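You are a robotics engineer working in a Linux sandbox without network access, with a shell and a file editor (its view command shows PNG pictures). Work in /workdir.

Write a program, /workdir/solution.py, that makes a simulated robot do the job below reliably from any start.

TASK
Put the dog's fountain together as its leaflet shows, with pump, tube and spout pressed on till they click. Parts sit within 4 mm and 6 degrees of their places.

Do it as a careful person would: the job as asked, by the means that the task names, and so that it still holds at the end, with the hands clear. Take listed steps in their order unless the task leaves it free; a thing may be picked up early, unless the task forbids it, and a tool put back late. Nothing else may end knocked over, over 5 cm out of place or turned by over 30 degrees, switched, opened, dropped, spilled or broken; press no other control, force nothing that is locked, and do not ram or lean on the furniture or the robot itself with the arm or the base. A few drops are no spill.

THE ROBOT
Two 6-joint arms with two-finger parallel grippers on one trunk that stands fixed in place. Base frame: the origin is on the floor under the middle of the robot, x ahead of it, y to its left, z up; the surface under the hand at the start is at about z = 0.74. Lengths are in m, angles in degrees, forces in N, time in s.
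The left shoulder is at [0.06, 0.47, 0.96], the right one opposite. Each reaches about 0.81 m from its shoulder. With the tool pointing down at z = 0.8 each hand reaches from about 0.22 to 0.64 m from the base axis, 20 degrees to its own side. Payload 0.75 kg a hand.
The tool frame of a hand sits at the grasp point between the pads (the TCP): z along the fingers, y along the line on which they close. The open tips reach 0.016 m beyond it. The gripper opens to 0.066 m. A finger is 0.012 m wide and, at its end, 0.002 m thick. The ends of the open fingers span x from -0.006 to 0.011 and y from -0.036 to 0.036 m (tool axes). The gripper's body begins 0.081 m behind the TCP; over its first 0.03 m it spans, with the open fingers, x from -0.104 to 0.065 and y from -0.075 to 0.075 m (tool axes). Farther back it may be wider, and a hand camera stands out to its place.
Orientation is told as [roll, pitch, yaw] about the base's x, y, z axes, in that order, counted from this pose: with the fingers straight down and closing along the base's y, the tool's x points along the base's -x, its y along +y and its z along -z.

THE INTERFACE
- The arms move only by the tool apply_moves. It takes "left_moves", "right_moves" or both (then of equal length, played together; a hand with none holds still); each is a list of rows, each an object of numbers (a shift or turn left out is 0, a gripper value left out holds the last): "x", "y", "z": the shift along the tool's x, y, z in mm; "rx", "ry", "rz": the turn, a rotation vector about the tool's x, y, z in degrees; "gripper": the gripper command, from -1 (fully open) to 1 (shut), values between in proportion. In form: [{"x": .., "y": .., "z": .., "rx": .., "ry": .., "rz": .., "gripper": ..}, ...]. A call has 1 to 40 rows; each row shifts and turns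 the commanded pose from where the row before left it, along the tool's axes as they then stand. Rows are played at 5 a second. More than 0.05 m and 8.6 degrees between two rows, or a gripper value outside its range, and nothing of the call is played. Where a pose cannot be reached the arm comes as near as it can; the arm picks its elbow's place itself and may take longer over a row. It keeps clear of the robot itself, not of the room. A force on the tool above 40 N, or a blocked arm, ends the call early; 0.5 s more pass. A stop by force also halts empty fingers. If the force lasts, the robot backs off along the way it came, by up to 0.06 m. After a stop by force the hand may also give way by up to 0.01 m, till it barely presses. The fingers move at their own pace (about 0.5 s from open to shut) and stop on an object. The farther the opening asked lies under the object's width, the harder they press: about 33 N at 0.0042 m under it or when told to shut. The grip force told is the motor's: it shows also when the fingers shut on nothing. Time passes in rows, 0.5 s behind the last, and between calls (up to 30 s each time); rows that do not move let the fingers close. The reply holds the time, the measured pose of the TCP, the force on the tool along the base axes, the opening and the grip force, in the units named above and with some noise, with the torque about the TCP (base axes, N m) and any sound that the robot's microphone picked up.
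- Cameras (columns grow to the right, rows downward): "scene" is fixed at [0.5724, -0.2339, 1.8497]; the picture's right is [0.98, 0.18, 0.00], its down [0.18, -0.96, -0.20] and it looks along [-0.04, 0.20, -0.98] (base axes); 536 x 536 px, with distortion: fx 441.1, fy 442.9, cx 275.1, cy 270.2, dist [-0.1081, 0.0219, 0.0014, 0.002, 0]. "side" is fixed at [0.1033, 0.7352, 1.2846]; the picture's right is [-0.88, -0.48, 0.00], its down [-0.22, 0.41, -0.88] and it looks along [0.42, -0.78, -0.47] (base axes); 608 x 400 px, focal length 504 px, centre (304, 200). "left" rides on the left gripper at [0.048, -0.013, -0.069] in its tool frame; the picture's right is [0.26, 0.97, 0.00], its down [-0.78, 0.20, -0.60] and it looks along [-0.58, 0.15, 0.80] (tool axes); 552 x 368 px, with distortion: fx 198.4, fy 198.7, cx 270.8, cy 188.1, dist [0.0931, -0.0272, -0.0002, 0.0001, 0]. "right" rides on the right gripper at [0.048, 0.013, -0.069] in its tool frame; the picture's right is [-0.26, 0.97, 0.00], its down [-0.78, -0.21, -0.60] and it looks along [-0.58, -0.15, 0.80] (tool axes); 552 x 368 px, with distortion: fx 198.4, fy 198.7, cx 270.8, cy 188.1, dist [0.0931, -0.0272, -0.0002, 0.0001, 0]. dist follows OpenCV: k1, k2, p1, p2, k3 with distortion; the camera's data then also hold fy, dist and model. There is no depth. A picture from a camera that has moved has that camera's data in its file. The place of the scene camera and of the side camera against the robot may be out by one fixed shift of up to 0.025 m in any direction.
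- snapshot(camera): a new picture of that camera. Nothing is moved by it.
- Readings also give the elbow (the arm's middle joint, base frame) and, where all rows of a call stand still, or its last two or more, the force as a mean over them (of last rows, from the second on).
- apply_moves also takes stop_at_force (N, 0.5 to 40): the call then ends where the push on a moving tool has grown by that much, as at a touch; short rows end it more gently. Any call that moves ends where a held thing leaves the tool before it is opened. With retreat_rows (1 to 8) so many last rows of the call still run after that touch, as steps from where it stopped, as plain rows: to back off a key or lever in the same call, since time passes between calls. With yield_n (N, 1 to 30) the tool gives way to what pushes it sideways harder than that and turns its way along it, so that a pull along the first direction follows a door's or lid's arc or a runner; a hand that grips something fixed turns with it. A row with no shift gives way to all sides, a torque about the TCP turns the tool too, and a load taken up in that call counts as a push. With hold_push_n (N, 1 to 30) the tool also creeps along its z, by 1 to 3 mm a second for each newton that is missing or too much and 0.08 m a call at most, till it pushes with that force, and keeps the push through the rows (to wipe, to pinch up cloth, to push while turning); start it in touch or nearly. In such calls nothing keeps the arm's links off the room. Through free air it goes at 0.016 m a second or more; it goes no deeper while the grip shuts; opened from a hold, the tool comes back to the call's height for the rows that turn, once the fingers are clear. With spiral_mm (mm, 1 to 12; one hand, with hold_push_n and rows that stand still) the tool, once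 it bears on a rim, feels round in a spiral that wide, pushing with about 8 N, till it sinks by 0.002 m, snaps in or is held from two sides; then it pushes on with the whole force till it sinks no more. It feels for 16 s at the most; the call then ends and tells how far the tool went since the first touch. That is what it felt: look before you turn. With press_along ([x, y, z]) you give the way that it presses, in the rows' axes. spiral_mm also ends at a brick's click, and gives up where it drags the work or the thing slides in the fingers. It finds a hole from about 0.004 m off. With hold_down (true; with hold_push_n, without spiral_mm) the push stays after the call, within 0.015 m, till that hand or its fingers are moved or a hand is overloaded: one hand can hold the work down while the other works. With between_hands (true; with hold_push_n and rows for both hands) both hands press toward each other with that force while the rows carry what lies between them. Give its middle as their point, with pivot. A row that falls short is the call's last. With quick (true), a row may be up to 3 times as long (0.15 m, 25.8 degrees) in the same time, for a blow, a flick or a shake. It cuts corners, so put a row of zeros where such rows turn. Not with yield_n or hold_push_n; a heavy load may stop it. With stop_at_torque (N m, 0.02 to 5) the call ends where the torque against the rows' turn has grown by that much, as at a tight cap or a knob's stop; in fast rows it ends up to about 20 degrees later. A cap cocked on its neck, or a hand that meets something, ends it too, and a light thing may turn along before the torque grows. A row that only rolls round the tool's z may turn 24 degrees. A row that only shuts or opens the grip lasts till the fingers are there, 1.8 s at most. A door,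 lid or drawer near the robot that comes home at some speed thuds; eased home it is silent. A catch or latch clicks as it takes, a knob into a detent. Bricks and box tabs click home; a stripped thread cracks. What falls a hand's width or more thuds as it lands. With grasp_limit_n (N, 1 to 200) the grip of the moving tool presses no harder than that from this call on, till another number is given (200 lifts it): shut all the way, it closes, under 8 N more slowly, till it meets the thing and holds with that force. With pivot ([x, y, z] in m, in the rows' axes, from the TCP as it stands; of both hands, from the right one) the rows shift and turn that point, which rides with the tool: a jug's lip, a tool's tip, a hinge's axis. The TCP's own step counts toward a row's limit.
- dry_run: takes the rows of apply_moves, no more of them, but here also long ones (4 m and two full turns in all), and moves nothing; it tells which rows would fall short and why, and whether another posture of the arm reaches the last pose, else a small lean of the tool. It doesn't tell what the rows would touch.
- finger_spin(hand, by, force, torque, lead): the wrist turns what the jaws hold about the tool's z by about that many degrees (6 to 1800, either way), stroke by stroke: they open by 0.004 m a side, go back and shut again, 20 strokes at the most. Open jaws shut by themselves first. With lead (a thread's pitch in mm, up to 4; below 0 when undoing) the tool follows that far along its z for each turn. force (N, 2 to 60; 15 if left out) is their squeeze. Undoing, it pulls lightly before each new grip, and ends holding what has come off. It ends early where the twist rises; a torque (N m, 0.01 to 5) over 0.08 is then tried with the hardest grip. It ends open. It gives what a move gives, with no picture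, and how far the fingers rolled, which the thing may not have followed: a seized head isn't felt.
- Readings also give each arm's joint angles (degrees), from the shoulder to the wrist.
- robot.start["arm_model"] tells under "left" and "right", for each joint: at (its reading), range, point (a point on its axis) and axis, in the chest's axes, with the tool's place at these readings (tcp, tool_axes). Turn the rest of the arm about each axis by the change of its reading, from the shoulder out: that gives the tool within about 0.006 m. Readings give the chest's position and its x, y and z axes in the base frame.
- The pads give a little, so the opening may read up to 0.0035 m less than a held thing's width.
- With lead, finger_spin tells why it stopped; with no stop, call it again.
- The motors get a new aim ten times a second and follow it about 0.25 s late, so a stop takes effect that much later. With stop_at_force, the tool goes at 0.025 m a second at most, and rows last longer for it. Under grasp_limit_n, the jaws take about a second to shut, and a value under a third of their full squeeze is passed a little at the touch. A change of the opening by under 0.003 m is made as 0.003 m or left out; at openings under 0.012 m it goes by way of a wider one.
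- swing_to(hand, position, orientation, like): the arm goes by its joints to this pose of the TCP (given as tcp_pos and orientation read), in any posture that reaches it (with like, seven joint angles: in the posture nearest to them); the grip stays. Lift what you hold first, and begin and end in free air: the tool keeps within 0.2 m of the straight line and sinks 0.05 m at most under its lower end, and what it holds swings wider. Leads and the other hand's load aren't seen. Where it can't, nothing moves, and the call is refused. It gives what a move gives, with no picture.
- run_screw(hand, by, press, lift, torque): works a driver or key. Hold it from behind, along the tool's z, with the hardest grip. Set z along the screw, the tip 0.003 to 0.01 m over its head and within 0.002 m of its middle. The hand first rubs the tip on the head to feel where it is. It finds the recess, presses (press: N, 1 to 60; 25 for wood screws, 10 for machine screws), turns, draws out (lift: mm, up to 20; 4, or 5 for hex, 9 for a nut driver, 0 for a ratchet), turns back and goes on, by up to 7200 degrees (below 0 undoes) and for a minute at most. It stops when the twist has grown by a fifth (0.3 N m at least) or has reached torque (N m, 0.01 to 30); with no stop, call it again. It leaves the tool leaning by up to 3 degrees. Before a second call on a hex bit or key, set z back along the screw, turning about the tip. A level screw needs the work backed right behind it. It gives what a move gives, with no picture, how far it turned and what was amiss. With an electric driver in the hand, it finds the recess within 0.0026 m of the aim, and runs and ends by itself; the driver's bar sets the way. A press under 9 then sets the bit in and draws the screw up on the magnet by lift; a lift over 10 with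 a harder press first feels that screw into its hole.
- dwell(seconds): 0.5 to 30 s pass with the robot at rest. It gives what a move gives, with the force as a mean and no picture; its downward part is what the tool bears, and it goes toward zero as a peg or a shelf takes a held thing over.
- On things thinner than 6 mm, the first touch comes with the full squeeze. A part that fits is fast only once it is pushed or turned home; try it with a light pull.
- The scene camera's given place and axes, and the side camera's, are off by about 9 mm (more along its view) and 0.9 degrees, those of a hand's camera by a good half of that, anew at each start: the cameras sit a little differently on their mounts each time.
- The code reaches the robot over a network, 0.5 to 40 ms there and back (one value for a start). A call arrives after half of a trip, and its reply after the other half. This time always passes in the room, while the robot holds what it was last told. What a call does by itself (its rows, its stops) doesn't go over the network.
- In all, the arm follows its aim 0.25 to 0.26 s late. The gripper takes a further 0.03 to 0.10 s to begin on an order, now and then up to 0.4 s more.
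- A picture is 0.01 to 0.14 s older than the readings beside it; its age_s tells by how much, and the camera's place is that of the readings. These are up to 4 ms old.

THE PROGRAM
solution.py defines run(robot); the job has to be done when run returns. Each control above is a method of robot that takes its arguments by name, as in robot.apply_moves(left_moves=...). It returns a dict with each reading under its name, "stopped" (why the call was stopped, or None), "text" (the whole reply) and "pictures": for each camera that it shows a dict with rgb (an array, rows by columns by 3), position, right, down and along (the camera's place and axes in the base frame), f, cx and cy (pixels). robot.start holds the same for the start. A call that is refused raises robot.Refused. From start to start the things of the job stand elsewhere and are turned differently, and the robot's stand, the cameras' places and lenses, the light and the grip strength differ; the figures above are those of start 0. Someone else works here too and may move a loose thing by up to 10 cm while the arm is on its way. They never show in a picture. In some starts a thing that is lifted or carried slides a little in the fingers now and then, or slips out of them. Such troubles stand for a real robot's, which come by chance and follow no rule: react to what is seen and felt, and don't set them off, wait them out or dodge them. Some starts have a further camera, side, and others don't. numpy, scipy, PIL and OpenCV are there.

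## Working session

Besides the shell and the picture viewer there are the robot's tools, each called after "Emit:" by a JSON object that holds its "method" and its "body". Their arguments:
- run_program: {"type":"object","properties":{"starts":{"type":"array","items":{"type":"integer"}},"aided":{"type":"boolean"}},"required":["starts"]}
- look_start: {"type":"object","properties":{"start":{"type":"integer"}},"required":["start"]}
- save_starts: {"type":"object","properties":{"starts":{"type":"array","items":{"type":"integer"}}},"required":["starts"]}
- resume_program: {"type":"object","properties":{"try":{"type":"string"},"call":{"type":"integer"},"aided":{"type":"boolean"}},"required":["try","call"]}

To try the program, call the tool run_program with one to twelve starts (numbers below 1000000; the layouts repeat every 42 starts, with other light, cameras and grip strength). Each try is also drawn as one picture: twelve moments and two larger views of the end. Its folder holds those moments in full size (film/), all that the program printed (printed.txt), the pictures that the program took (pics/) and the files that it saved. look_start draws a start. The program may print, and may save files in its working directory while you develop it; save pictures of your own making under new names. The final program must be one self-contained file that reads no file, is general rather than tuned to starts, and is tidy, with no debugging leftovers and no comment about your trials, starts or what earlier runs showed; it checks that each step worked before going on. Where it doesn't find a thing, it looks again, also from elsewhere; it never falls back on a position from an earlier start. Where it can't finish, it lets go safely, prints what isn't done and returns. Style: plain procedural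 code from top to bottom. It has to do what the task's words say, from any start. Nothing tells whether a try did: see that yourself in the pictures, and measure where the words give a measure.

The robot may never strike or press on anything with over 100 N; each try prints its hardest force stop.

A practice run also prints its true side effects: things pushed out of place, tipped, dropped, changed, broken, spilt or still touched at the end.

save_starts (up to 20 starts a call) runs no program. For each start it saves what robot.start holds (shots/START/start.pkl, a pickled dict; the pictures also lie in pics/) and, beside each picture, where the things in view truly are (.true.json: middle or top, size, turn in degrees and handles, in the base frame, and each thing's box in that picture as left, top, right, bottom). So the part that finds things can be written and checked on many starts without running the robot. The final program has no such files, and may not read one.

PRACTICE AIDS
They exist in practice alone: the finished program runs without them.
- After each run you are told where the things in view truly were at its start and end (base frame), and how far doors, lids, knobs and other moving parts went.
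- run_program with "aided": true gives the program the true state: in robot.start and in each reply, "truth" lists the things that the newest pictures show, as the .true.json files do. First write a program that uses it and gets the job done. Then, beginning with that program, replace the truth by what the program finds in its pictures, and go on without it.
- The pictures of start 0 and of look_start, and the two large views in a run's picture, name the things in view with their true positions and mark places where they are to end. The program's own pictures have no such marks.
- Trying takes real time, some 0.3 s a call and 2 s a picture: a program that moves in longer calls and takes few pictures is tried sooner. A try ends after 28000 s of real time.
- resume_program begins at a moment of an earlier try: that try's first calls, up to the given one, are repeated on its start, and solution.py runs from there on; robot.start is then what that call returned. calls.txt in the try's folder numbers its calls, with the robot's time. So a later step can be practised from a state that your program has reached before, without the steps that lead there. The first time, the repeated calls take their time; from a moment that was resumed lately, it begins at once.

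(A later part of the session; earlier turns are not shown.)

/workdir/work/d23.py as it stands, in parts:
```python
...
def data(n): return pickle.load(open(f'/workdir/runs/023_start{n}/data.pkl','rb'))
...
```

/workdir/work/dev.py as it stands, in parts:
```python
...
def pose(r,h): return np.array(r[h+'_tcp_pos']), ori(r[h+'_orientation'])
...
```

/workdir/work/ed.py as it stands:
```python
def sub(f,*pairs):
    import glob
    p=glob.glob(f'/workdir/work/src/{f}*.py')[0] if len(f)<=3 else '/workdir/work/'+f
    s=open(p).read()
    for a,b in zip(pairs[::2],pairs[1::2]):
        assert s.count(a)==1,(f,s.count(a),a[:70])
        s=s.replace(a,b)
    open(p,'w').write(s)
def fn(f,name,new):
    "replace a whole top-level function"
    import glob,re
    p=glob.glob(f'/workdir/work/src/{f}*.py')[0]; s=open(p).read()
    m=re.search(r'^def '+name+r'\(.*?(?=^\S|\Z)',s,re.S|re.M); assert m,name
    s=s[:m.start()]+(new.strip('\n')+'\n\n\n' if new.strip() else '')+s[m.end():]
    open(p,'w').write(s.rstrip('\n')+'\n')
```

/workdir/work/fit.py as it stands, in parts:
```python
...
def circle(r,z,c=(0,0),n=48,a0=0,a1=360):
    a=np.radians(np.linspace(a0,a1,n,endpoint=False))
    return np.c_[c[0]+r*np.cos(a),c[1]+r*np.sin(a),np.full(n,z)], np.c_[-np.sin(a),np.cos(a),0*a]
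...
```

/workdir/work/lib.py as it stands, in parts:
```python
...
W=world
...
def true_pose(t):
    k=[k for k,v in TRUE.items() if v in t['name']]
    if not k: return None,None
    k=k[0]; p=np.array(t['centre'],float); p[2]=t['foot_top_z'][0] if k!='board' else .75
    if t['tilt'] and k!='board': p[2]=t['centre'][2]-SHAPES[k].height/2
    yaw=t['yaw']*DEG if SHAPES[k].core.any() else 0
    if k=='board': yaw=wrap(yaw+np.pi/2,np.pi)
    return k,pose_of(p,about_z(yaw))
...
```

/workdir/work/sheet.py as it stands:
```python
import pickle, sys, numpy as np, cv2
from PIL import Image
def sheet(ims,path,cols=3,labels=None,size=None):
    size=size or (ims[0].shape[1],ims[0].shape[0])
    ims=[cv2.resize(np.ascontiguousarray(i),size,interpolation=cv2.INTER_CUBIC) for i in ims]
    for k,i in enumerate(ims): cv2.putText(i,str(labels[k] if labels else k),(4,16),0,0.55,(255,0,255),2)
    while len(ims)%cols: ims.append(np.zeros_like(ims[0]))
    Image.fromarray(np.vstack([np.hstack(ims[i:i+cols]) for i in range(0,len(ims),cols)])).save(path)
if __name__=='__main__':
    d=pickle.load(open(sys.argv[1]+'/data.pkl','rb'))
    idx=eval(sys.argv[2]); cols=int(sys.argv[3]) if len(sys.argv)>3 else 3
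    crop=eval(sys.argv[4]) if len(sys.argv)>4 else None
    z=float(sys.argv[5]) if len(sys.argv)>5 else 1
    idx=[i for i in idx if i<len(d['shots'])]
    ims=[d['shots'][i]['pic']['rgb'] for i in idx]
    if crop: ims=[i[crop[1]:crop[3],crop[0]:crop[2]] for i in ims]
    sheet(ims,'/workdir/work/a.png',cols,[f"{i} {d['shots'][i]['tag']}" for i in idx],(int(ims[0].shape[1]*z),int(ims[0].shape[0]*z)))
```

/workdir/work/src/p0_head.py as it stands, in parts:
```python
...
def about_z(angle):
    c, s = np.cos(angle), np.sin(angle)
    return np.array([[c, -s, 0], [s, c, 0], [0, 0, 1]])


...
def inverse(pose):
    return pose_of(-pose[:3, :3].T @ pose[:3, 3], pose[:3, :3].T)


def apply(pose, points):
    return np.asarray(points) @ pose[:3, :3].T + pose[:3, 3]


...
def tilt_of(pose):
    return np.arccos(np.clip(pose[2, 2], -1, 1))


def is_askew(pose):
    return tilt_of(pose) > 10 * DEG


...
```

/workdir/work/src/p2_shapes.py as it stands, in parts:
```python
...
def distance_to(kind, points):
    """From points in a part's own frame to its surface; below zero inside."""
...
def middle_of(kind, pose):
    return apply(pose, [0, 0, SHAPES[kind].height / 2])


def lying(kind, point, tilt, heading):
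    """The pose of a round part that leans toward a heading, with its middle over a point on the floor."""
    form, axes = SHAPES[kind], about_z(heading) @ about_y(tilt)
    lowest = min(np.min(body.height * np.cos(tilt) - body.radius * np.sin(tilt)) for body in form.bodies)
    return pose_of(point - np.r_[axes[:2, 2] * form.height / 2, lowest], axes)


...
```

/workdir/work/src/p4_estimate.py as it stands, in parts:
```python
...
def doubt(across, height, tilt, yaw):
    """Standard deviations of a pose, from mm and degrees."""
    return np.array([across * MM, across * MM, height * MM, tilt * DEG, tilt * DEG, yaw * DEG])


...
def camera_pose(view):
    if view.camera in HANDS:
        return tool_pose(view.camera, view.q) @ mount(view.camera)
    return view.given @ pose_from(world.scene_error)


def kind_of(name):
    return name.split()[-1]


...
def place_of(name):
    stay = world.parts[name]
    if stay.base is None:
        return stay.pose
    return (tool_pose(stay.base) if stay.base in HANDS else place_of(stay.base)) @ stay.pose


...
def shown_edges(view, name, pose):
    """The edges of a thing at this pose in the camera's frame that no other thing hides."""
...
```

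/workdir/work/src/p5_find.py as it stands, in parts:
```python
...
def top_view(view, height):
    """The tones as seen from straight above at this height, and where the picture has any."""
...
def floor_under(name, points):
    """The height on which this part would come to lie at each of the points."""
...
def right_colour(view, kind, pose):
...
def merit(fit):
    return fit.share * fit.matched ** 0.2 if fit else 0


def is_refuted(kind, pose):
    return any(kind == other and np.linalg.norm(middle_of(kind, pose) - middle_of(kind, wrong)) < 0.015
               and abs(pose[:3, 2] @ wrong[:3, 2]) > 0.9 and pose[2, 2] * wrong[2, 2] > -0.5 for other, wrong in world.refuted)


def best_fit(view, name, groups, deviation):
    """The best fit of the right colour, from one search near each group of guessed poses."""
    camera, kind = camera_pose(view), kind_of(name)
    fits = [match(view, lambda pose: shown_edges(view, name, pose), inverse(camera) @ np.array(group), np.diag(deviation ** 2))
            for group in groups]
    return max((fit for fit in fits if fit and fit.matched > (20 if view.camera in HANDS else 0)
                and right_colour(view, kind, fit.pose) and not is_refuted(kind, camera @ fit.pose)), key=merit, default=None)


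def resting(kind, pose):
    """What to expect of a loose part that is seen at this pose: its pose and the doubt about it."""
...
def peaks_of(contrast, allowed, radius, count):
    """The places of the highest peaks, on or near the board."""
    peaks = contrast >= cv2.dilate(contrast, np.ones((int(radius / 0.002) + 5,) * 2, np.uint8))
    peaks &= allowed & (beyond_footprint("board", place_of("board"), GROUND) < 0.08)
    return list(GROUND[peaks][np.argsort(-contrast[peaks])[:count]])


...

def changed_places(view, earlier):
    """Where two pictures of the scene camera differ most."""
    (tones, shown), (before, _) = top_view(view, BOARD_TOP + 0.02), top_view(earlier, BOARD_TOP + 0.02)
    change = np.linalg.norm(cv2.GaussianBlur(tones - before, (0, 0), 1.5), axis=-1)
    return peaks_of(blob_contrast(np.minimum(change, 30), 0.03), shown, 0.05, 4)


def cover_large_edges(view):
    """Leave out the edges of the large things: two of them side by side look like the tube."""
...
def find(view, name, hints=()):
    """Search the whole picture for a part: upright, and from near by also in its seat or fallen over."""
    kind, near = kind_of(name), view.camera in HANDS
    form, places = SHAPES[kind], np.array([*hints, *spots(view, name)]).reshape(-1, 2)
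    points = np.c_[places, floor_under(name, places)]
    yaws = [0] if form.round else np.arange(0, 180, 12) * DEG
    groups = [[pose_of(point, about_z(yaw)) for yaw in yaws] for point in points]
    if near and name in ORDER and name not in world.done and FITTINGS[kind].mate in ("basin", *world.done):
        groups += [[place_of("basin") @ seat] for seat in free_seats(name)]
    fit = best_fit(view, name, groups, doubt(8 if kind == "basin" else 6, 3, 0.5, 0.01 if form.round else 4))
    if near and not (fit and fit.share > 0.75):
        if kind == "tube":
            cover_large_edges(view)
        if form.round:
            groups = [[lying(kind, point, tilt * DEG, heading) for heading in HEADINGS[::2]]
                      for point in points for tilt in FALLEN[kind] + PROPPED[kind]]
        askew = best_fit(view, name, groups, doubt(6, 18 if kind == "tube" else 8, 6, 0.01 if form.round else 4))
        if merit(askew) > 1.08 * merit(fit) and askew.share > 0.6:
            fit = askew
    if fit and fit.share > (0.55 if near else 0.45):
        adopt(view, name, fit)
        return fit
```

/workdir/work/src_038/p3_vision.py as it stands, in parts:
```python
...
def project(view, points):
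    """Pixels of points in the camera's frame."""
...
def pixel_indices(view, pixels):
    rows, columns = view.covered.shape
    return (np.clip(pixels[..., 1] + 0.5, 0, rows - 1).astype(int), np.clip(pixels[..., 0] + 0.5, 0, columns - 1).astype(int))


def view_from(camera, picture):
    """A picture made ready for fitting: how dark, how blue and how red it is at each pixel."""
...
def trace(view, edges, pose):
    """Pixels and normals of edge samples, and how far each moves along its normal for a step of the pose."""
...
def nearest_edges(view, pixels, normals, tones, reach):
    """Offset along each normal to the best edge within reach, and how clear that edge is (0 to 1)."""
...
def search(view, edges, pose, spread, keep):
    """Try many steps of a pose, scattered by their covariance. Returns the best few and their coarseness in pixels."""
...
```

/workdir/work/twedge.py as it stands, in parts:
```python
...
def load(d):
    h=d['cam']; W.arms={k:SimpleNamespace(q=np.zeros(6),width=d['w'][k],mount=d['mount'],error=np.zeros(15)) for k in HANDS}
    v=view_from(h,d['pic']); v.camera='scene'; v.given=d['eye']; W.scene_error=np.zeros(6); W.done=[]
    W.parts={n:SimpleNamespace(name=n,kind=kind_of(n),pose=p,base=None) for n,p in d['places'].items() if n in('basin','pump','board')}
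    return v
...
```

View /workdir/work/a.png

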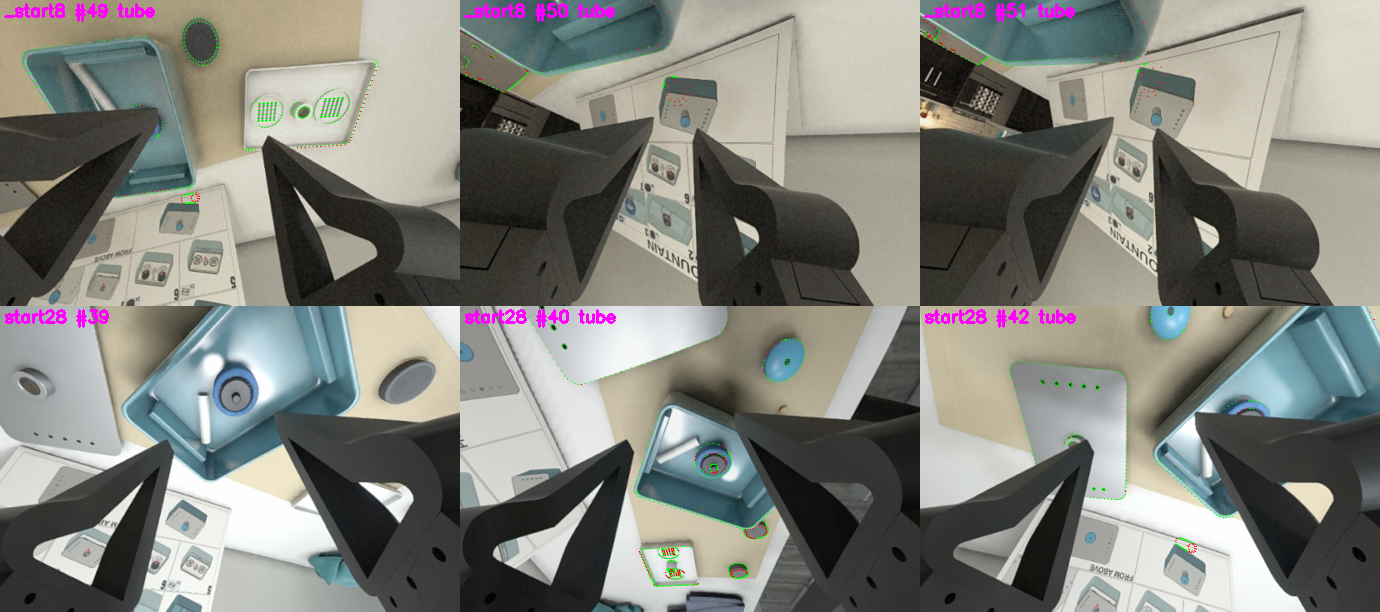

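```bash
cd /workdir/work && cat tlost.py && cat > cases.py <<'E'
# lists runs with a fallen part in truth: picture indices
from lib import *
for f in sorted(glob.glob('/workdir/runs/0[2-9]*/data.pkl')):
    try: D=pickle.load(open(f,'rb'))
    except Exception: continue
    seen={}
    for i,d in enumerate(D):
        for t in d.get('truth') or []:
            k,P=true_pose(t)
            if k and k not in('board','basin') and t['tilt']>25 and t['centre'][2]<.83 and t['centre'][2]>.7: seen.setdefault((k,t['tilt'],round(t['centre'][0],2),round(t['centre'][1],2)),[]).append(i)
    s={k:(v[0],v[-1]) for k,v in seen.items() if len(v)>2}
    if s: print(f.split('/')[3],s,len(glob.glob(f[:-8]+'ck_*')))
E
python3 cases.py | cut -c1-260; python3 - <<'E'
import pickle
D=pickle.load(open('/workdir/runs/040_start28/data.pkl','rb'))
print([t for t in D[39]['truth'] if 'tube' in t['name']])
E
```

```text
# tlost.py RUN ck name idx... : run find on recorded pictures
from lib import *
run,ck,name=sys.argv[1:4]; D=pickle.load(open(f'/workdir/runs/{run}/data.pkl','rb')); P=pickle.load(open(f'/workdir/runs/{run}/plays.pkl','rb'))
ims=[];lab=[]
for i in eval(sys.argv[4]):
    vars(W).update(pickle.load(open(f'/workdir/runs/{run}/ck_{ck}.pkl','rb'))); d=D[i]
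    for n in ORDER[len(W.done):ORDER.index(name)]: W.done.append(n); new_stay(n,FITTINGS[kind_of(n)].seats[0],doubt(1,1,1,1),'basin')
    W.parts.pop(name,None)
    for h in HANDS:
        r=[p for p in P if p['h']==h and p['n']<d['n']]; W.arms[h].q=r[-1]['q1']; W.arms[h].width=d.get('w',{}).get(h,.066)
    v=view_from(d['cam'],d['pic']); t0=time.time(); T=[t for t in d['truth'] if true_pose(t)[0]==kind_of(name)]
    if d['cam']=='scene':
        prev=[e for e in D[:i] if e['cam']=='scene'][-1]; print('  changed',np.round(np.array(changed_places(v,view_from('scene',prev['pic'])))*1000).tolist())
    f=find(v,name)
    print(i,d['cam'],f'{time.time()-t0:.0f}s',f and f"{f.share:.2f}/{f.matched:.0f} {apply(place_of(name),[0,0,SHAPES[kind_of(name)].height/2])*1000} t{tilt_of(place_of(name))/DEG:.0f}",[(t['centre'],t['tilt']) for t in T],flush=True)
    ims.append(draw(v,[(shown_edges(v,name,f.pose),f.pose,None)] if f else [],2)); lab.append(str(i))
sheet(ims,'a.png',4,lab,(345,230))
[{'name': 'riser tube', 'centre': [0.535, -0.071, 0.763], 'size': [0.016, 0.016, 0.076], 'yaw': 118.0, 'tilt': 90, 'foot_top_z': [0.753, 0.774]}]Traceback (most recent call last):
  File "/workdir/work/cases.py", line 8, in <module>
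    for t in d.get('truth') or []:
             ^^^^^
AttributeError: 'str' object has no attribute 'get'
```

```bash
cd /workdir/work && sed -i "s/        for t in d.get('truth') or \[\]:/        for t in (isinstance(d,dict) and d.get('truth')) or []:/" cases.py && sed -i 's/0\[2-9\]\*/03*/' cases.py && python3 cases.py | cut -c1-300; sed 's/03\*/04*/' cases.py | python3 - | cut -c1-300
```

```text
030_start3 {('ring', 36, 0.47, 0.09): (40, 43), ('ring', 54, 0.48, 0.07): (44, 75)} 7
032_start22 {('cap', 53, 0.31, -0.18): (0, 181)} 14
032_start6 {('ring', 43, 0.6, -0.23): (23, 29), ('ring', 90, 0.62, -0.25): (30, 38), ('ring', 180, 0.36, -0.2): (41, 44), ('ring', 162, 0.6, -0.22): (48, 51), ('ring', 166, 0.6, -0.22): (52, 54), ('ring', 180, 0.6, -0.22): (55, 136)} 20
033_start18 {('ring', 49, 0.49, -0.11): (46, 50), ('ring', 48, 0.49, -0.11): (51, 62)} 13
033_start22 {('cap', 53, 0.31, -0.18): (0, 78)} 14
035_start15 {('ring', 44, 0.56, 0.11): (27, 35), ('ring', 43, 0.56, 0.11): (30, 33)} 1
037_start15 {('ring', 119, 0.59, 0.07): (27, 31)} 1
037_start22 {('cap', 53, 0.31, -0.18): (0, 61)} 1
037_start6 {('ring', 180, 0.66, -0.19): (27, 31)} 1
039_start0 {('tube', 33, 0.5, -0.13): (37, 41), ('tube', 32, 0.5, -0.13): (42, 44), ('tube', 90, 0.39, -0.32): (50, 80)} 13
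039_start17 {('pump', 144, 0.56, -0.17): (21, 32)} 10
039_start2 {('tube', 90, 0.46, -0.19): (36, 44), ('tube', 90, 0.43, -0.12): (46, 51), ('tube', 180, 0.41, -0.12): (54, 57), ('tube', 180, 0.58, -0.22): (61, 104), ('tube', 180, 0.59, -0.22): (73, 88)} 22
039_start25 {('pump', 90, 0.54, -0.08): (18, 27)} 10
039_start27 {('ring', 174, 0.41, -0.05): (25, 29), ('ring', 180, 0.38, -0.02): (32, 110), ('cap', 180, 0.51, -0.06): (77, 110)} 19
039_start28 {('tube', 90, 0.38, -0.15): (34, 54)} 13
039_start8 {('tube', 90, 0.46, 0.03): (40, 59)} 13
040_start0 {('tube', 90, 0.46, -0.15): (35, 40), ('tube', 90, 0.37, -0.05): (43, 46), ('cap', 180, 0.5, -0.15): (92, 97), ('cap', 53, 0.46, -0.22): (100, 103)} 16
040_start2 {('tube', 90, 0.54, -0.2): (36, 59)} 13
040_start25 {('pump', 90, 0.5, 0.04): (18, 24), ('filter', 174, 0.41, 0.06): (66, 70), ('filter', 180, 0.32, 0.1): (74, 94)} 13
040_start27 {('ring', 175, 0.41, -0.05): (25, 33), ('ring', 180, 0.38, -0.02): (37, 225)} 19
040_start28 {('tube', 90, 0.54, -0.07): (38, 65)} 14
040_start29 {('filter', 172, 0.46, 0.04): (65, 69), ('filter', 180, 0.47, 0.04): (73, 93)} 14
040_start8 {('tube', 90, 0.45, 0.02): (43, 83), ('tube', 90, 0.45, 0.01): (84, 136)} 13
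```

```bash
cd /workdir/work && export OMP_NUM_THREADS=1 OPENBLAS_NUM_THREADS=1 && cat > rec.py <<'E'
# recorded pictures with the program's knowledge at that time
from lib import *
import copy
_c={}
def recorded(run,i,name):
    if run not in _c: _c[run]=[pickle.load(open(f'/workdir/runs/{run}/{f}.pkl','rb')) for f in('data','plays')]
    D,P=_c[run]; d=D[i]
    cks=sorted(int(f.split('_')[-1][:-4]) for f in glob.glob(f'/workdir/runs/{run}/ck_*.pkl'))
    ck=max(c for c in cks if c<=d['n']); vars(W).update(pickle.load(open(f'/workdir/runs/{run}/ck_{ck}.pkl','rb')))
    W.__dict__.setdefault('losses',[]); W.refuted=[]
    W.parts.pop(name,None)
    for h in HANDS:
        r=[p for p in P if p['h']==h and p['n']<d['n']]; W.arms[h].q=r[-1]['q1']; W.arms[h].width=d.get('w',{}).get(h,.066)
    T=[t for t in d['truth'] if true_pose(t)[0]==kind_of(name)]
    return view_from(d['cam'],d['pic']),T
TUBES=[('039_start0',range(50,81)),('039_start2',range(37,52)),('039_start28',range(34,55)),('039_start8',range(40,60)),('040_start0',[35,36,37,38,43,44]),('040_start2',range(36,56)),('040_start28',range(38,50)),('040_start8',range(43,70))]
def in_view(v,c):
    p=apply(inverse(camera_pose(v)),c); px=project(v,p)
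    return v.camera=='scene' or (not v.covered[pixel_indices(v,px)] and np.linalg.norm(p)<.36 and np.linalg.norm(p[:2])<1.4*p[2])
E
cat > tbar.py <<'E'
from rec import *
def bars(view):
    tones, shown = top_view(view, floor_under("tube", GROUND) + 0.008)
    patch = GROUND[:51, :51] - GROUND[25, 25]
    scores = []
    for heading in HEADINGS[:18]:
        along, across = np.moveaxis(patch @ about_z(heading)[:2, :2], -1, 0)
        def mean(x,y,l,w):
            box=((abs(along-x*MM)<l*MM)&(abs(across-y*MM)<w*MM)).astype(np.float32)
            return cv2.filter2D(tones,-1,box/box.sum())
        ins=[mean(x,0,11,5.5) for x in(-23,0,23)]
        n=lambda a:np.linalg.norm(a*[1,WB,WB],axis=-1)
        side=[np.minimum(n(i-mean(x,-13,11,3)),n(i-mean(x,13,11,3))) for i,x in zip(ins,(-23,0,23))]
        ends=[n(ins[0]-mean(-45,0,4,5.5)),n(ins[2]-mean(45,0,4,5.5))]
        vary=n(ins[0]-ins[1])+n(ins[2]-ins[1])
        s=np.sort(np.sqrt(side+ends),axis=0)
        scores.append(s[:4].mean(0)-.35*np.sqrt(vary))
    return np.max(scores,axis=0),np.argmax(scores,axis=0),shown,tones
WB=1.5
if __name__=='__main__':
  ims=[];lab=[]
  for run,idx in TUBES:
    t=''
    for i in idx:
        v,T=recorded(run,i,'tube')
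        if not T or T[0]['tilt']!=90 or not in_view(v,c:=np.array(T[0]['centre'])): continue
        s,h,shown,tones=bars(v); pk=np.array(peaks_of(s,shown,.02,12)); d=np.linalg.norm(pk-c[:2],axis=1); r=np.flatnonzero(d<.02)
        t+=f" {i}{v.camera[0]}:{r[0] if len(r) else '-'}"
        if not len(r) or r[0]>2:
            j=np.round((c[:2]-GROUND[0,0])/.002).astype(int); im=np.clip(-tones[...,0],0,255).astype(np.uint8)*shown
            ims.append(np.dstack([cv2.getRectSubPix(im,(90,90),(float(j[1]),float(j[0])))]*3)); lab.append(f'{run[2:3]}{run[9:]}#{i}')
    print(run,t,flush=True)
  sheet(ims[:40],'a.png',10,lab[:40],(135,135))
E
time python3 tbar.py
```

```text
039_start0  50r:0 51s:0 52r:0 53r:0 54r:0 55r:0 63s:0 65r:1 66s:0 68r:1 69s:0 71r:1 72s:0 74r:1 75s:0 77r:1 78s:0 80r:0
039_start2  37r:0 38r:0 39r:0 40r:0 41r:0 42r:0 43r:0 44r:0 45r:- 46r:- 47r:0 48s:0 49r:0 50r:0 51r:-
039_start28  34s:1 35r:0 36r:0 37r:0 38r:0 39r:0 40r:0 41r:0 42r:0 43r:0 44r:0 45r:0 46s:1 47r:0 48s:1 49s:1 50s:1 51s:1 52s:1 53s:1 54s:1
039_start8  40s:1 43l:0 44l:0 45l:- 46l:0 47l:0 49l:0 50l:0 51l:0 52s:1 53s:1 54s:1 55s:2 56s:1 57s:2 58s:1 59s:2
040_start0  35s:0 36r:5 37r:1 38r:0 43r:0 44s:0
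040_start2  36s:- 37r:7 38r:8 39r:3 40r:7 41r:1 42r:- 43r:- 44r:1 49r:0 50r:- 51r:0 52s:- 53s:- 54s:- 55s:-
040_start28  38s:- 39r:0 40r:0 41r:- 43s:- 44r:0 45r:- 47s:- 48r:0 49r:-
040_start8  43s:7 48l:0 49l:0 52s:7 58l:1 61l:1 63l:0 64l:-
real	9m21.020s
user	9m16.647s
sys	0m3.617s
```

View /workdir/work/a.png

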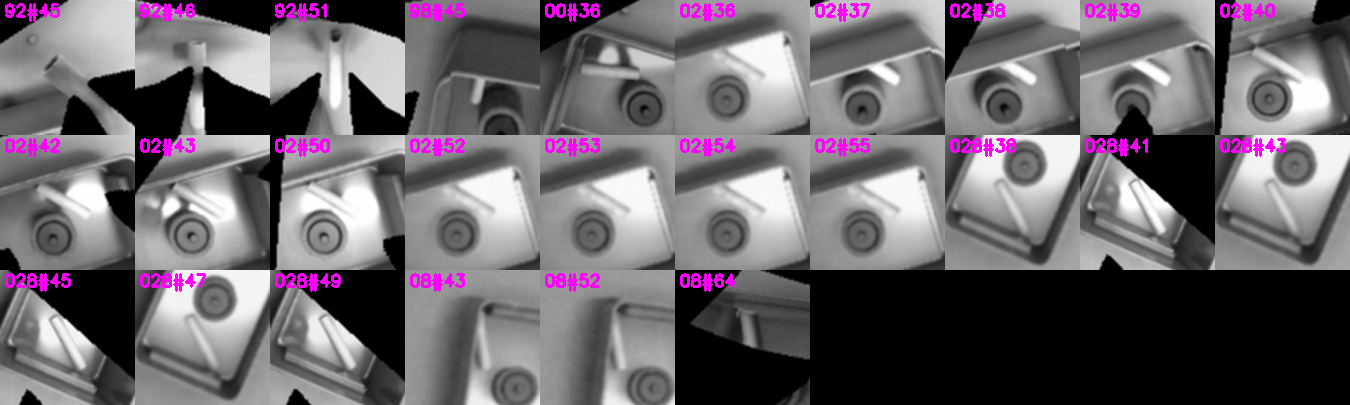

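```bash
cd /workdir/work && export OMP_NUM_THREADS=1 OPENBLAS_NUM_THREADS=1 && cp -r src src_040 && python3 - <<'E'
from ed import *
sub('p5','''def changed_places(view, earlier):''','''def lying_tubes(view):
    """Poses at which an even bar of the tube's size stands out from both sides and from beyond its ends."""
    floor = floor_under("tube", GROUND)
    tones, shown = top_view(view, floor + 0.008)
    tones *= [1, 1.5, 1.5]
    contrasts = []
    for heading in HEADINGS[:18]:
        axes = about_z(heading)[:2, :2]
        box = np.all(np.abs((GROUND[:13, :13] - GROUND[6, 6]) @ axes) < [0.011, 0.004], axis=-1)
        means = cv2.filter2D(tones, -1, box / box.sum())

        def difference(*offsets):
            first, second = (np.roll(means, np.round(axes @ offset / 2).astype(int), (0, 1)) for offset in offsets)
            return np.sqrt(cv2.transform((first - second) ** 2, np.ones((1, 3)))) ** 0.5

        sides = [np.minimum(difference((x, 0), (x, -13)), difference((x, 0), (x, 13))) for x in (-23, 0, 23)]
        ends = [difference((x, 0), (2.2 * x, 0)) for x in (-23, 23)]
        uneven = np.hypot(difference((0, 0), (-23, 0)), difference((0, 0), (23, 0)))
        contrasts.append((sum(sides + ends) - np.max(sides + ends, axis=0)) / 4 - 0.35 * uneven)
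    for place in peaks_of(np.max(contrasts, axis=0), shown, 0.02, 8):
        cell = tuple(np.round((place - GROUND[0, 0]) / 0.002).astype(int))
        yield lying("tube", np.r_[place, floor[cell]], 90 * DEG, HEADINGS[np.argmax([contrast[cell] for contrast in contrasts])])


def changed_places(view, earlier):''')
E
cat > tbar.py <<'E'
from rec import *
for run,idx in TUBES:
    t=''; t0=time.time()
    for i in idx:
        v,T=recorded(run,i,'tube')
        if not T or T[0]['tilt']!=90 or not in_view(v,c:=np.array(T[0]['centre'])): continue
        pk=np.array([middle_of('tube',p) for p in lying_tubes(v)]); d=np.linalg.norm(pk-c,axis=1); r=np.flatnonzero(d<.02)
        t+=f" {i}{v.camera[0]}:{r[0] if len(r) else '-'}"
    print(run,t,f'{time.time()-t0:.0f}s',flush=True)
E
time python3 tbar.py
```

```text
039_start0  50r:0 51s:0 52r:0 53r:0 54r:0 55r:0 63s:0 65r:0 66s:0 68r:0 69s:0 71r:0 72s:0 74r:0 75s:0 77r:0 78s:0 80r:0 9s
039_start2  37r:0 38r:0 39r:0 40r:0 41r:0 42r:0 43r:0 44r:1 45r:- 46r:- 47r:0 48s:0 49r:0 50r:0 51r:0 8s
039_start28  34s:1 35r:0 36r:0 37r:0 38r:0 39r:0 40r:0 41r:0 42r:0 43r:0 44r:0 45r:0 46s:1 47r:0 48s:1 49s:1 50s:1 51s:1 52s:1 53s:1 54s:1 11s
039_start8  40s:0 43l:1 44l:0 45l:- 46l:- 47l:0 49l:0 50l:0 51l:0 52s:0 53s:0 54s:1 55s:1 56s:1 57s:2 58s:0 59s:2 9s
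040_start0  35s:0 36r:3 37r:2 38r:0 43r:0 44s:0 3s
040_start2  36s:- 37r:3 38r:- 39r:4 40r:- 41r:3 42r:- 43r:- 44r:2 49r:0 50r:- 51r:0 52s:- 53s:- 54s:- 55s:- 9s
040_start28  38s:- 39r:0 40r:0 41r:7 43s:- 44r:0 45r:5 47s:- 48r:0 49r:6 5s
040_start8  43s:2 48l:0 49l:0 52s:2 58l:1 61l:0 63l:0 64l:6 5s
real	0m58.922s
user	0m57.282s
sys	0m1.559s
```

```bash
cd /workdir/work && export OMP_NUM_THREADS=1 OPENBLAS_NUM_THREADS=1 && cat > tbar2.py <<'E'
from rec import *
import lib
rows=[]
src=open('src/p5_find.py').read(); import re
f=re.search(r'^def lying_tubes.*?(?=^def )',src,re.S|re.M)[0].replace('yield lying(','yield np.max([c[cell] for c in contrasts]),lying(')
exec(f)
for run,idx in TUBES:
    for i in idx:
        v,T=recorded(run,i,'tube')
        if v.camera=='scene' or not T: continue
        c=np.array(T[0]['centre']); cands=list(lying_tubes(v)); cover_large_edges(v)
        for r,(s,p) in enumerate(cands):
            f=best_fit(v,'tube',[[p]],np.array([4*MM,4*MM,8*MM,4*DEG,4*DEG,1e-4]))
            if f:
                P=camera_pose(v)@f.pose; e=np.linalg.norm(middle_of('tube',P)-c)
                ed=shown_edges(v,'tube',f.pose); px,n,_=trace(v,ed,f.pose); off,cl=nearest_edges(v,px,n,ed[:,3],2); ok=cl*np.exp(-(off/1.2)**2); sh=~v.covered[pixel_indices(v,px)]
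                long=abs(ed[:,1,2])>.9
                rows.append((run,i,r,e<.015,s,f.share,f.matched,ok[long&sh].sum()/max(1,(long&sh).sum()),ok[~long&sh].sum()/max(1,(~long&sh).sum()),ok[~long].sum(),tilt_of(P)/DEG,*middle_of('tube',P)*1000,np.linalg.norm(f.pose[:3,3])*1000))
pickle.dump(rows,open('rows.pkl','wb'))
import matplotlib; matplotlib.use('Agg'); import matplotlib.pyplot as plt
A=np.array([r[3:] for r in rows],float); t=A[:,0]>0
fig,ax=plt.subplots(1,4,figsize=(14,3.8))
for a,(i,j,n) in zip(ax,[(1,2,'bar/share'),(3,2,'matched/share'),(4,5,'long/ends'),(6,2,'endcount/share')]):
    a.plot(A[~t,i],A[~t,j],'r.'); a.plot(A[t,i],A[t,j],'g.'); a.set_title(n)
plt.tight_layout(); plt.savefig('a.png')
print(t.sum(),(~t).sum())
E
time python3 tbar2.py
```

```text
Traceback (most recent call last):
  File "/workdir/work/tbar2.py", line 16, in <module>
    ed=shown_edges(v,'tube',f.pose); px,n,_=trace(v,ed,f.pose); off,cl=nearest_edges(v,px,n,ed[:,3],2); ok=cl*np.exp(-(off/1.2)**2); sh=~v.covered[pixel_indices(v,px)]
                                                                       ~~~~~~~~~~~~~^^^^^^^^^^^^^^^^^^
  File "/workdir/work/src/p3_vision.py", line 75, in nearest_edges
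    values = sum(cv2.remap(view.tones, (lines + side * sideways).astype(np.float32), None, cv2.INTER_LINEAR,
             ~~~^^^^^^^^^^^^^^^^^^^^^^^^^^^^^^^^^^^^^^^^^^^^^^^^^^^^^^^^^^^^^^^^^^^^^^^^^^^^^^^^^^^^^^^^^^^^
  File "/workdir/work/src/p3_vision.py", line 75, in <genexpr>
    values = sum(cv2.remap(view.tones, (lines + side * sideways).astype(np.float32), None, cv2.INTER_LINEAR,
                 ~~~~~~~~~^^^^^^^^^^^^^^^^^^^^^^^^^^^^^^^^^^^^^^^^^^^^^^^^^^^^^^^^^^^^^^^^^^^^^^^^^^^^^^^^^^
cv2.error: OpenCV(4.12.0) /io/opencv/modules/imgproc/src/imgwarp.cpp:1703: error: (-215:Assertion failed) !_map1.empty() in function 'remap'


real	0m57.498s
user	0m57.006s
sys	0m0.474s
```

View /workdir/work/a.png

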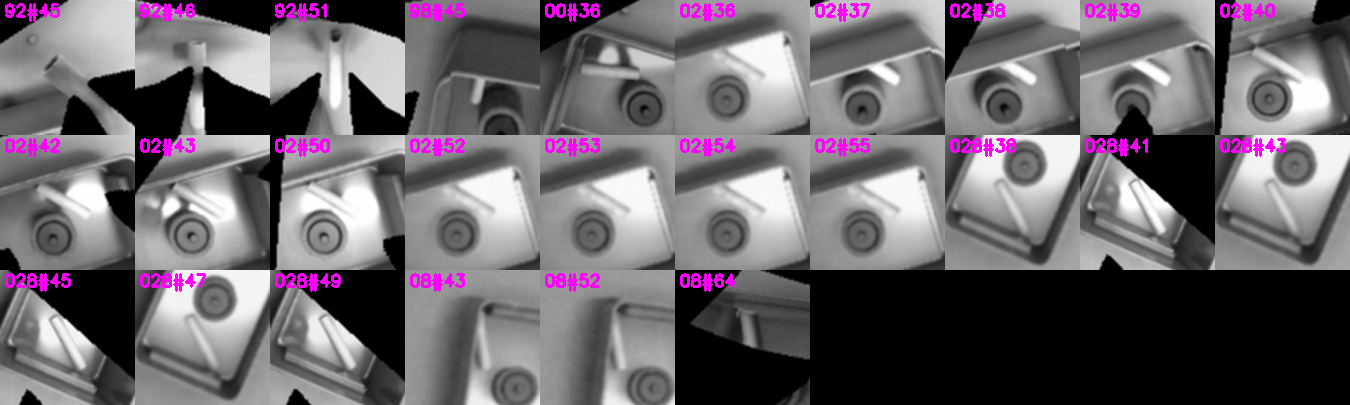

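```bash
cd /workdir/work && export OMP_NUM_THREADS=1 OPENBLAS_NUM_THREADS=1 && sed -i "s/            if f:$/            if f and len(shown_edges(v,'tube',f.pose))>5:/" tbar2.py && time python3 tbar2.py
```

```text
Traceback (most recent call last):
  File "/workdir/work/tbar2.py", line 20, in <module>
    import matplotlib; matplotlib.use('Agg'); import matplotlib.pyplot as plt
    ^^^^^^^^^^^^^^^^^
ModuleNotFoundError: No module named 'matplotlib'

real	1m35.581s
user	1m34.628s
sys	0m0.971s
```

View /workdir/work/a.png

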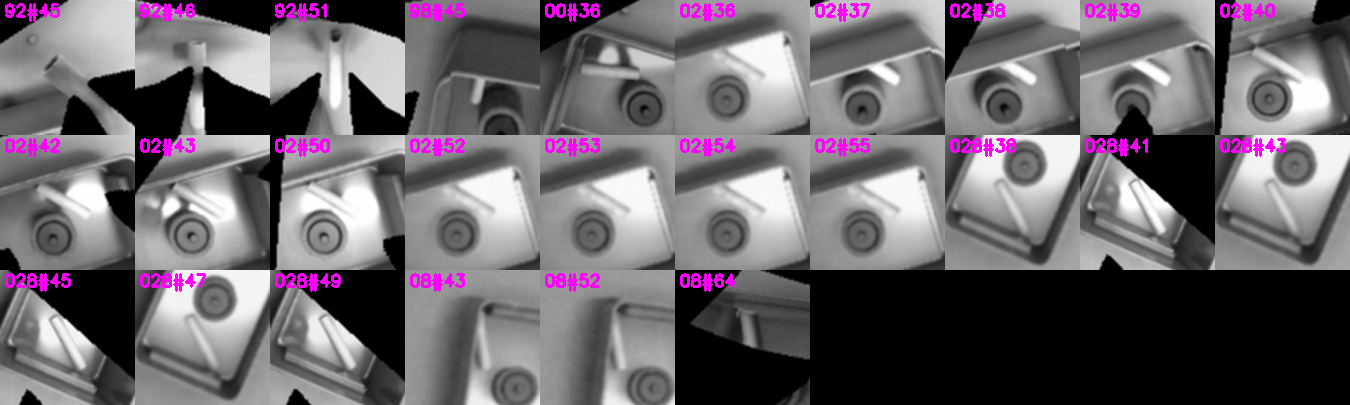

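```bash
cd /workdir/work && cat > scat.py <<'E'
import numpy as np, cv2
def scat(panels,t,path='/workdir/work/a.png',S=330):
    im=np.full((S+30,(S+20)*len(panels),3),255,np.uint8)
    for k,(x,y,n) in enumerate(panels):
        o=k*(S+20); f=lambda a:(a-a.min())/(np.ptp(a)+1e-9)
        for u,v,c in sorted(zip(f(x),f(y),t),key=lambda r:r[2]): cv2.circle(im,(int(o+8+u*(S-10)),int(S-5-v*(S-10))),2,(0,160,0) if c else (0,0,255),-1)
        cv2.rectangle(im,(o+2,0),(o+S+4,S),0); cv2.putText(im,f'{n} x{x.min():.2f}..{x.max():.2f} y{y.min():.2f}..{y.max():.2f}',(o,S+18),0,.4,0)
    cv2.imwrite(path,im)
E
python3 - <<'E'
import pickle,numpy as np
from scat import scat
rows=pickle.load(open('rows.pkl','rb')); A=np.array([r[3:] for r in rows],float); t=A[:,0]>0
scat([(A[:,i],A[:,j],n) for i,j,n in [(1,2,'bar/share'),(3,2,'matched/share'),(4,5,'long/ends'),(6,2,'endcount/share')]],t); print(t.sum(),(~t).sum())
E
```

```text
61 149
```

View /workdir/work/a.png

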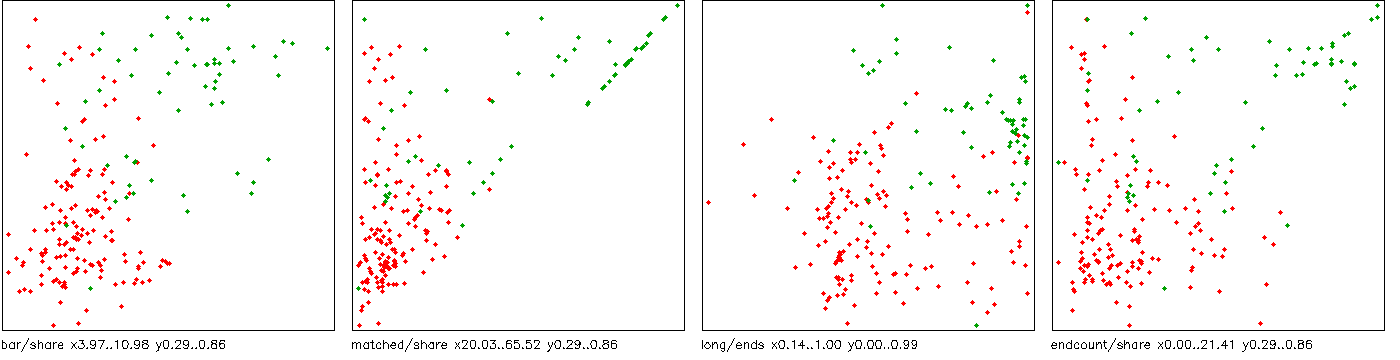

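```bash
cd /workdir/work && export OMP_NUM_THREADS=1 OPENBLAS_NUM_THREADS=1 && python3 - <<'E'
from ed import *
sub('p5','''def best_fit(view, name, groups, deviation):
    """The best fit of the right colour, from one search near each group of guessed poses."""''','''def could_rest(name, pose):
    """Whether a part could stay at this pose: it stands, lies on a floor or leans against something."""
    if not is_askew(pose) or resting(kind_of(name), pose)[0] is not pose:
        return True
    points = apply(pose, np.linspace(*np.split(SHAPES[kind_of(name)].hull, 2), 7))
    return any(distance_to(stay.kind, apply(inverse(place_of(other)), points)).min() < 8 * MM
               for other, stay in world.parts.items() if other not in (name, "board"))


def best_fit(view, name, groups, deviation):
    """The best likely fit, from one search near each group of guessed poses."""''',
'''    return max((fit for fit in fits if fit and fit.matched > (20 if view.camera in HANDS else 0)
                and right_colour(view, kind, fit.pose) and not is_refuted(kind, camera @ fit.pose)), key=merit, default=None)''',
'''    fits = [fit for fit in fits if fit and fit.matched > (20 if view.camera in HANDS else 0) and right_colour(view, kind, fit.pose)]
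    return max((fit for fit in fits if could_rest(name, camera @ fit.pose) and not is_refuted(kind, camera @ fit.pose)),
               key=merit, default=None)''',
'''        if kind == "tube":
            cover_large_edges(view)
        if form.round:
            groups = [[lying(kind, point, tilt * DEG, heading) for heading in HEADINGS[::2]]
                      for point in points for tilt in FALLEN[kind] + PROPPED[kind]]
        askew = best_fit(view, name, groups, doubt(6, 18 if kind == "tube" else 8, 6, 0.01 if form.round else 4))
        if merit(askew) > 1.08 * merit(fit) and askew.share > 0.6:''',
'''        if form.round:
            groups = [[lying(kind, point, tilt * DEG, heading) for heading in HEADINGS[::2]]
                      for point in (points[:4] if kind == "tube" else points) for tilt in FALLEN[kind] + PROPPED[kind]]
        if kind == "tube":
            groups += [[pose] for pose in lying_tubes(view)]
            cover_large_edges(view)
        askew = best_fit(view, name, groups, doubt(6, 12 if kind == "tube" else 8, 6, 0.01 if form.round else 4))
        if merit(askew) > 1.08 * merit(fit) and askew.share > 0.62 and askew.matched > 28:''')
E
cat > tf2.py <<'E'
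from rec import *
rng=np.random.default_rng(0)
for run,idx in (TUBES+[('039_start0',range(38,45))])[int(sys.argv[1])::2]:
    t=''; t0=time.time()
    for i in idx:
        v,T=recorded(run,i,'tube')
        if v.camera=='scene' or not T: continue
        c=np.array(T[0]['centre']); iv=in_view(v,c)
        f=find(v,'tube',[c[:2]+rng.normal(0,.025,2)] if iv else [])
        if f: e=np.linalg.norm(middle_of('tube',place_of('tube'))-c); t+=f' {i}:'+('+' if e<.012 else f'FALSE({e*1000:.0f},{f.share:.2f},{f.matched:.0f},t{tilt_of(place_of("tube"))/DEG:.0f})')
        elif iv: t+=f' {i}:-'
    print(run,t,f'{time.time()-t0:.0f}s',flush=True)
E
(timeout 560 python3 tf2.py 0 > o1.txt 2>&1 &); timeout 560 python3 tf2.py 1 > o2.txt 2>&1; sleep 20; cat o1.txt o2.txt
```

```text
039_start0  50:+ 52:+ 53:+ 54:+ 55:+ 56:FALSE(475,0.68,29,t85) 65:- 68:- 71:- 74:- 77:FALSE(35,0.71,31,t84) 80:FALSE(53,0.67,28,t88) 170s
039_start28  35:+ 36:+ 37:FALSE(16,0.69,56,t102) 38:- 39:+ 40:+ 41:+ 42:+ 43:+ 44:+ 45:FALSE(14,0.81,57,t99) 47:+ 69s
040_start0  36:FALSE(285,0.76,28,t59) 37:FALSE(16,0.72,44,t92) 38:+ 43:+ 22s
040_start28  39:FALSE(20,0.63,47,t95) 40:+ 41:+ 44:FALSE(27,0.73,55,t77) 45:+ 48:FALSE(29,0.70,53,t76) 49:+ 55s
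039_start0  38:FALSE(253,0.72,29,t59) 39:- 40:- 41:- 43:- 44:- 31s
039_start2  37:+ 38:+ 39:+ 40:+ 41:+ 42:+ 43:+ 44:+ 45:- 46:- 47:- 49:+ 50:- 51:+ 101s
039_start8  43:FALSE(19,0.78,34,t94) 44:FALSE(17,0.85,38,t93) 45:- 46:FALSE(12,0.81,41,t90) 47:- 49:FALSE(12,0.78,30,t90) 50:FALSE(18,0.86,41,t94) 51:FALSE(32,0.65,30,t98) 72s
040_start2  37:- 38:- 39:FALSE(15,0.75,34,t98) 40:- 41:+ 42:+ 43:+ 44:- 45:FALSE(355,0.84,43,t60) 49:FALSE(14,0.75,43,t99) 50:FALSE(41,0.72,49,t1) 51:FALSE(78,0.58,30,t0) 90s
040_start8  46:FALSE(203,0.62,21,t0) 48:- 49:FALSE(236,0.67,49,t48) 50:FALSE(242,0.65,47,t56) 57:FALSE(132,0.58,22,t1) 58:FALSE(136,0.58,31,t0) 61:FALSE(17,0.68,42,t100) 62:FALSE(132,0.62,42,t1) 63:- 64:- 145s
```

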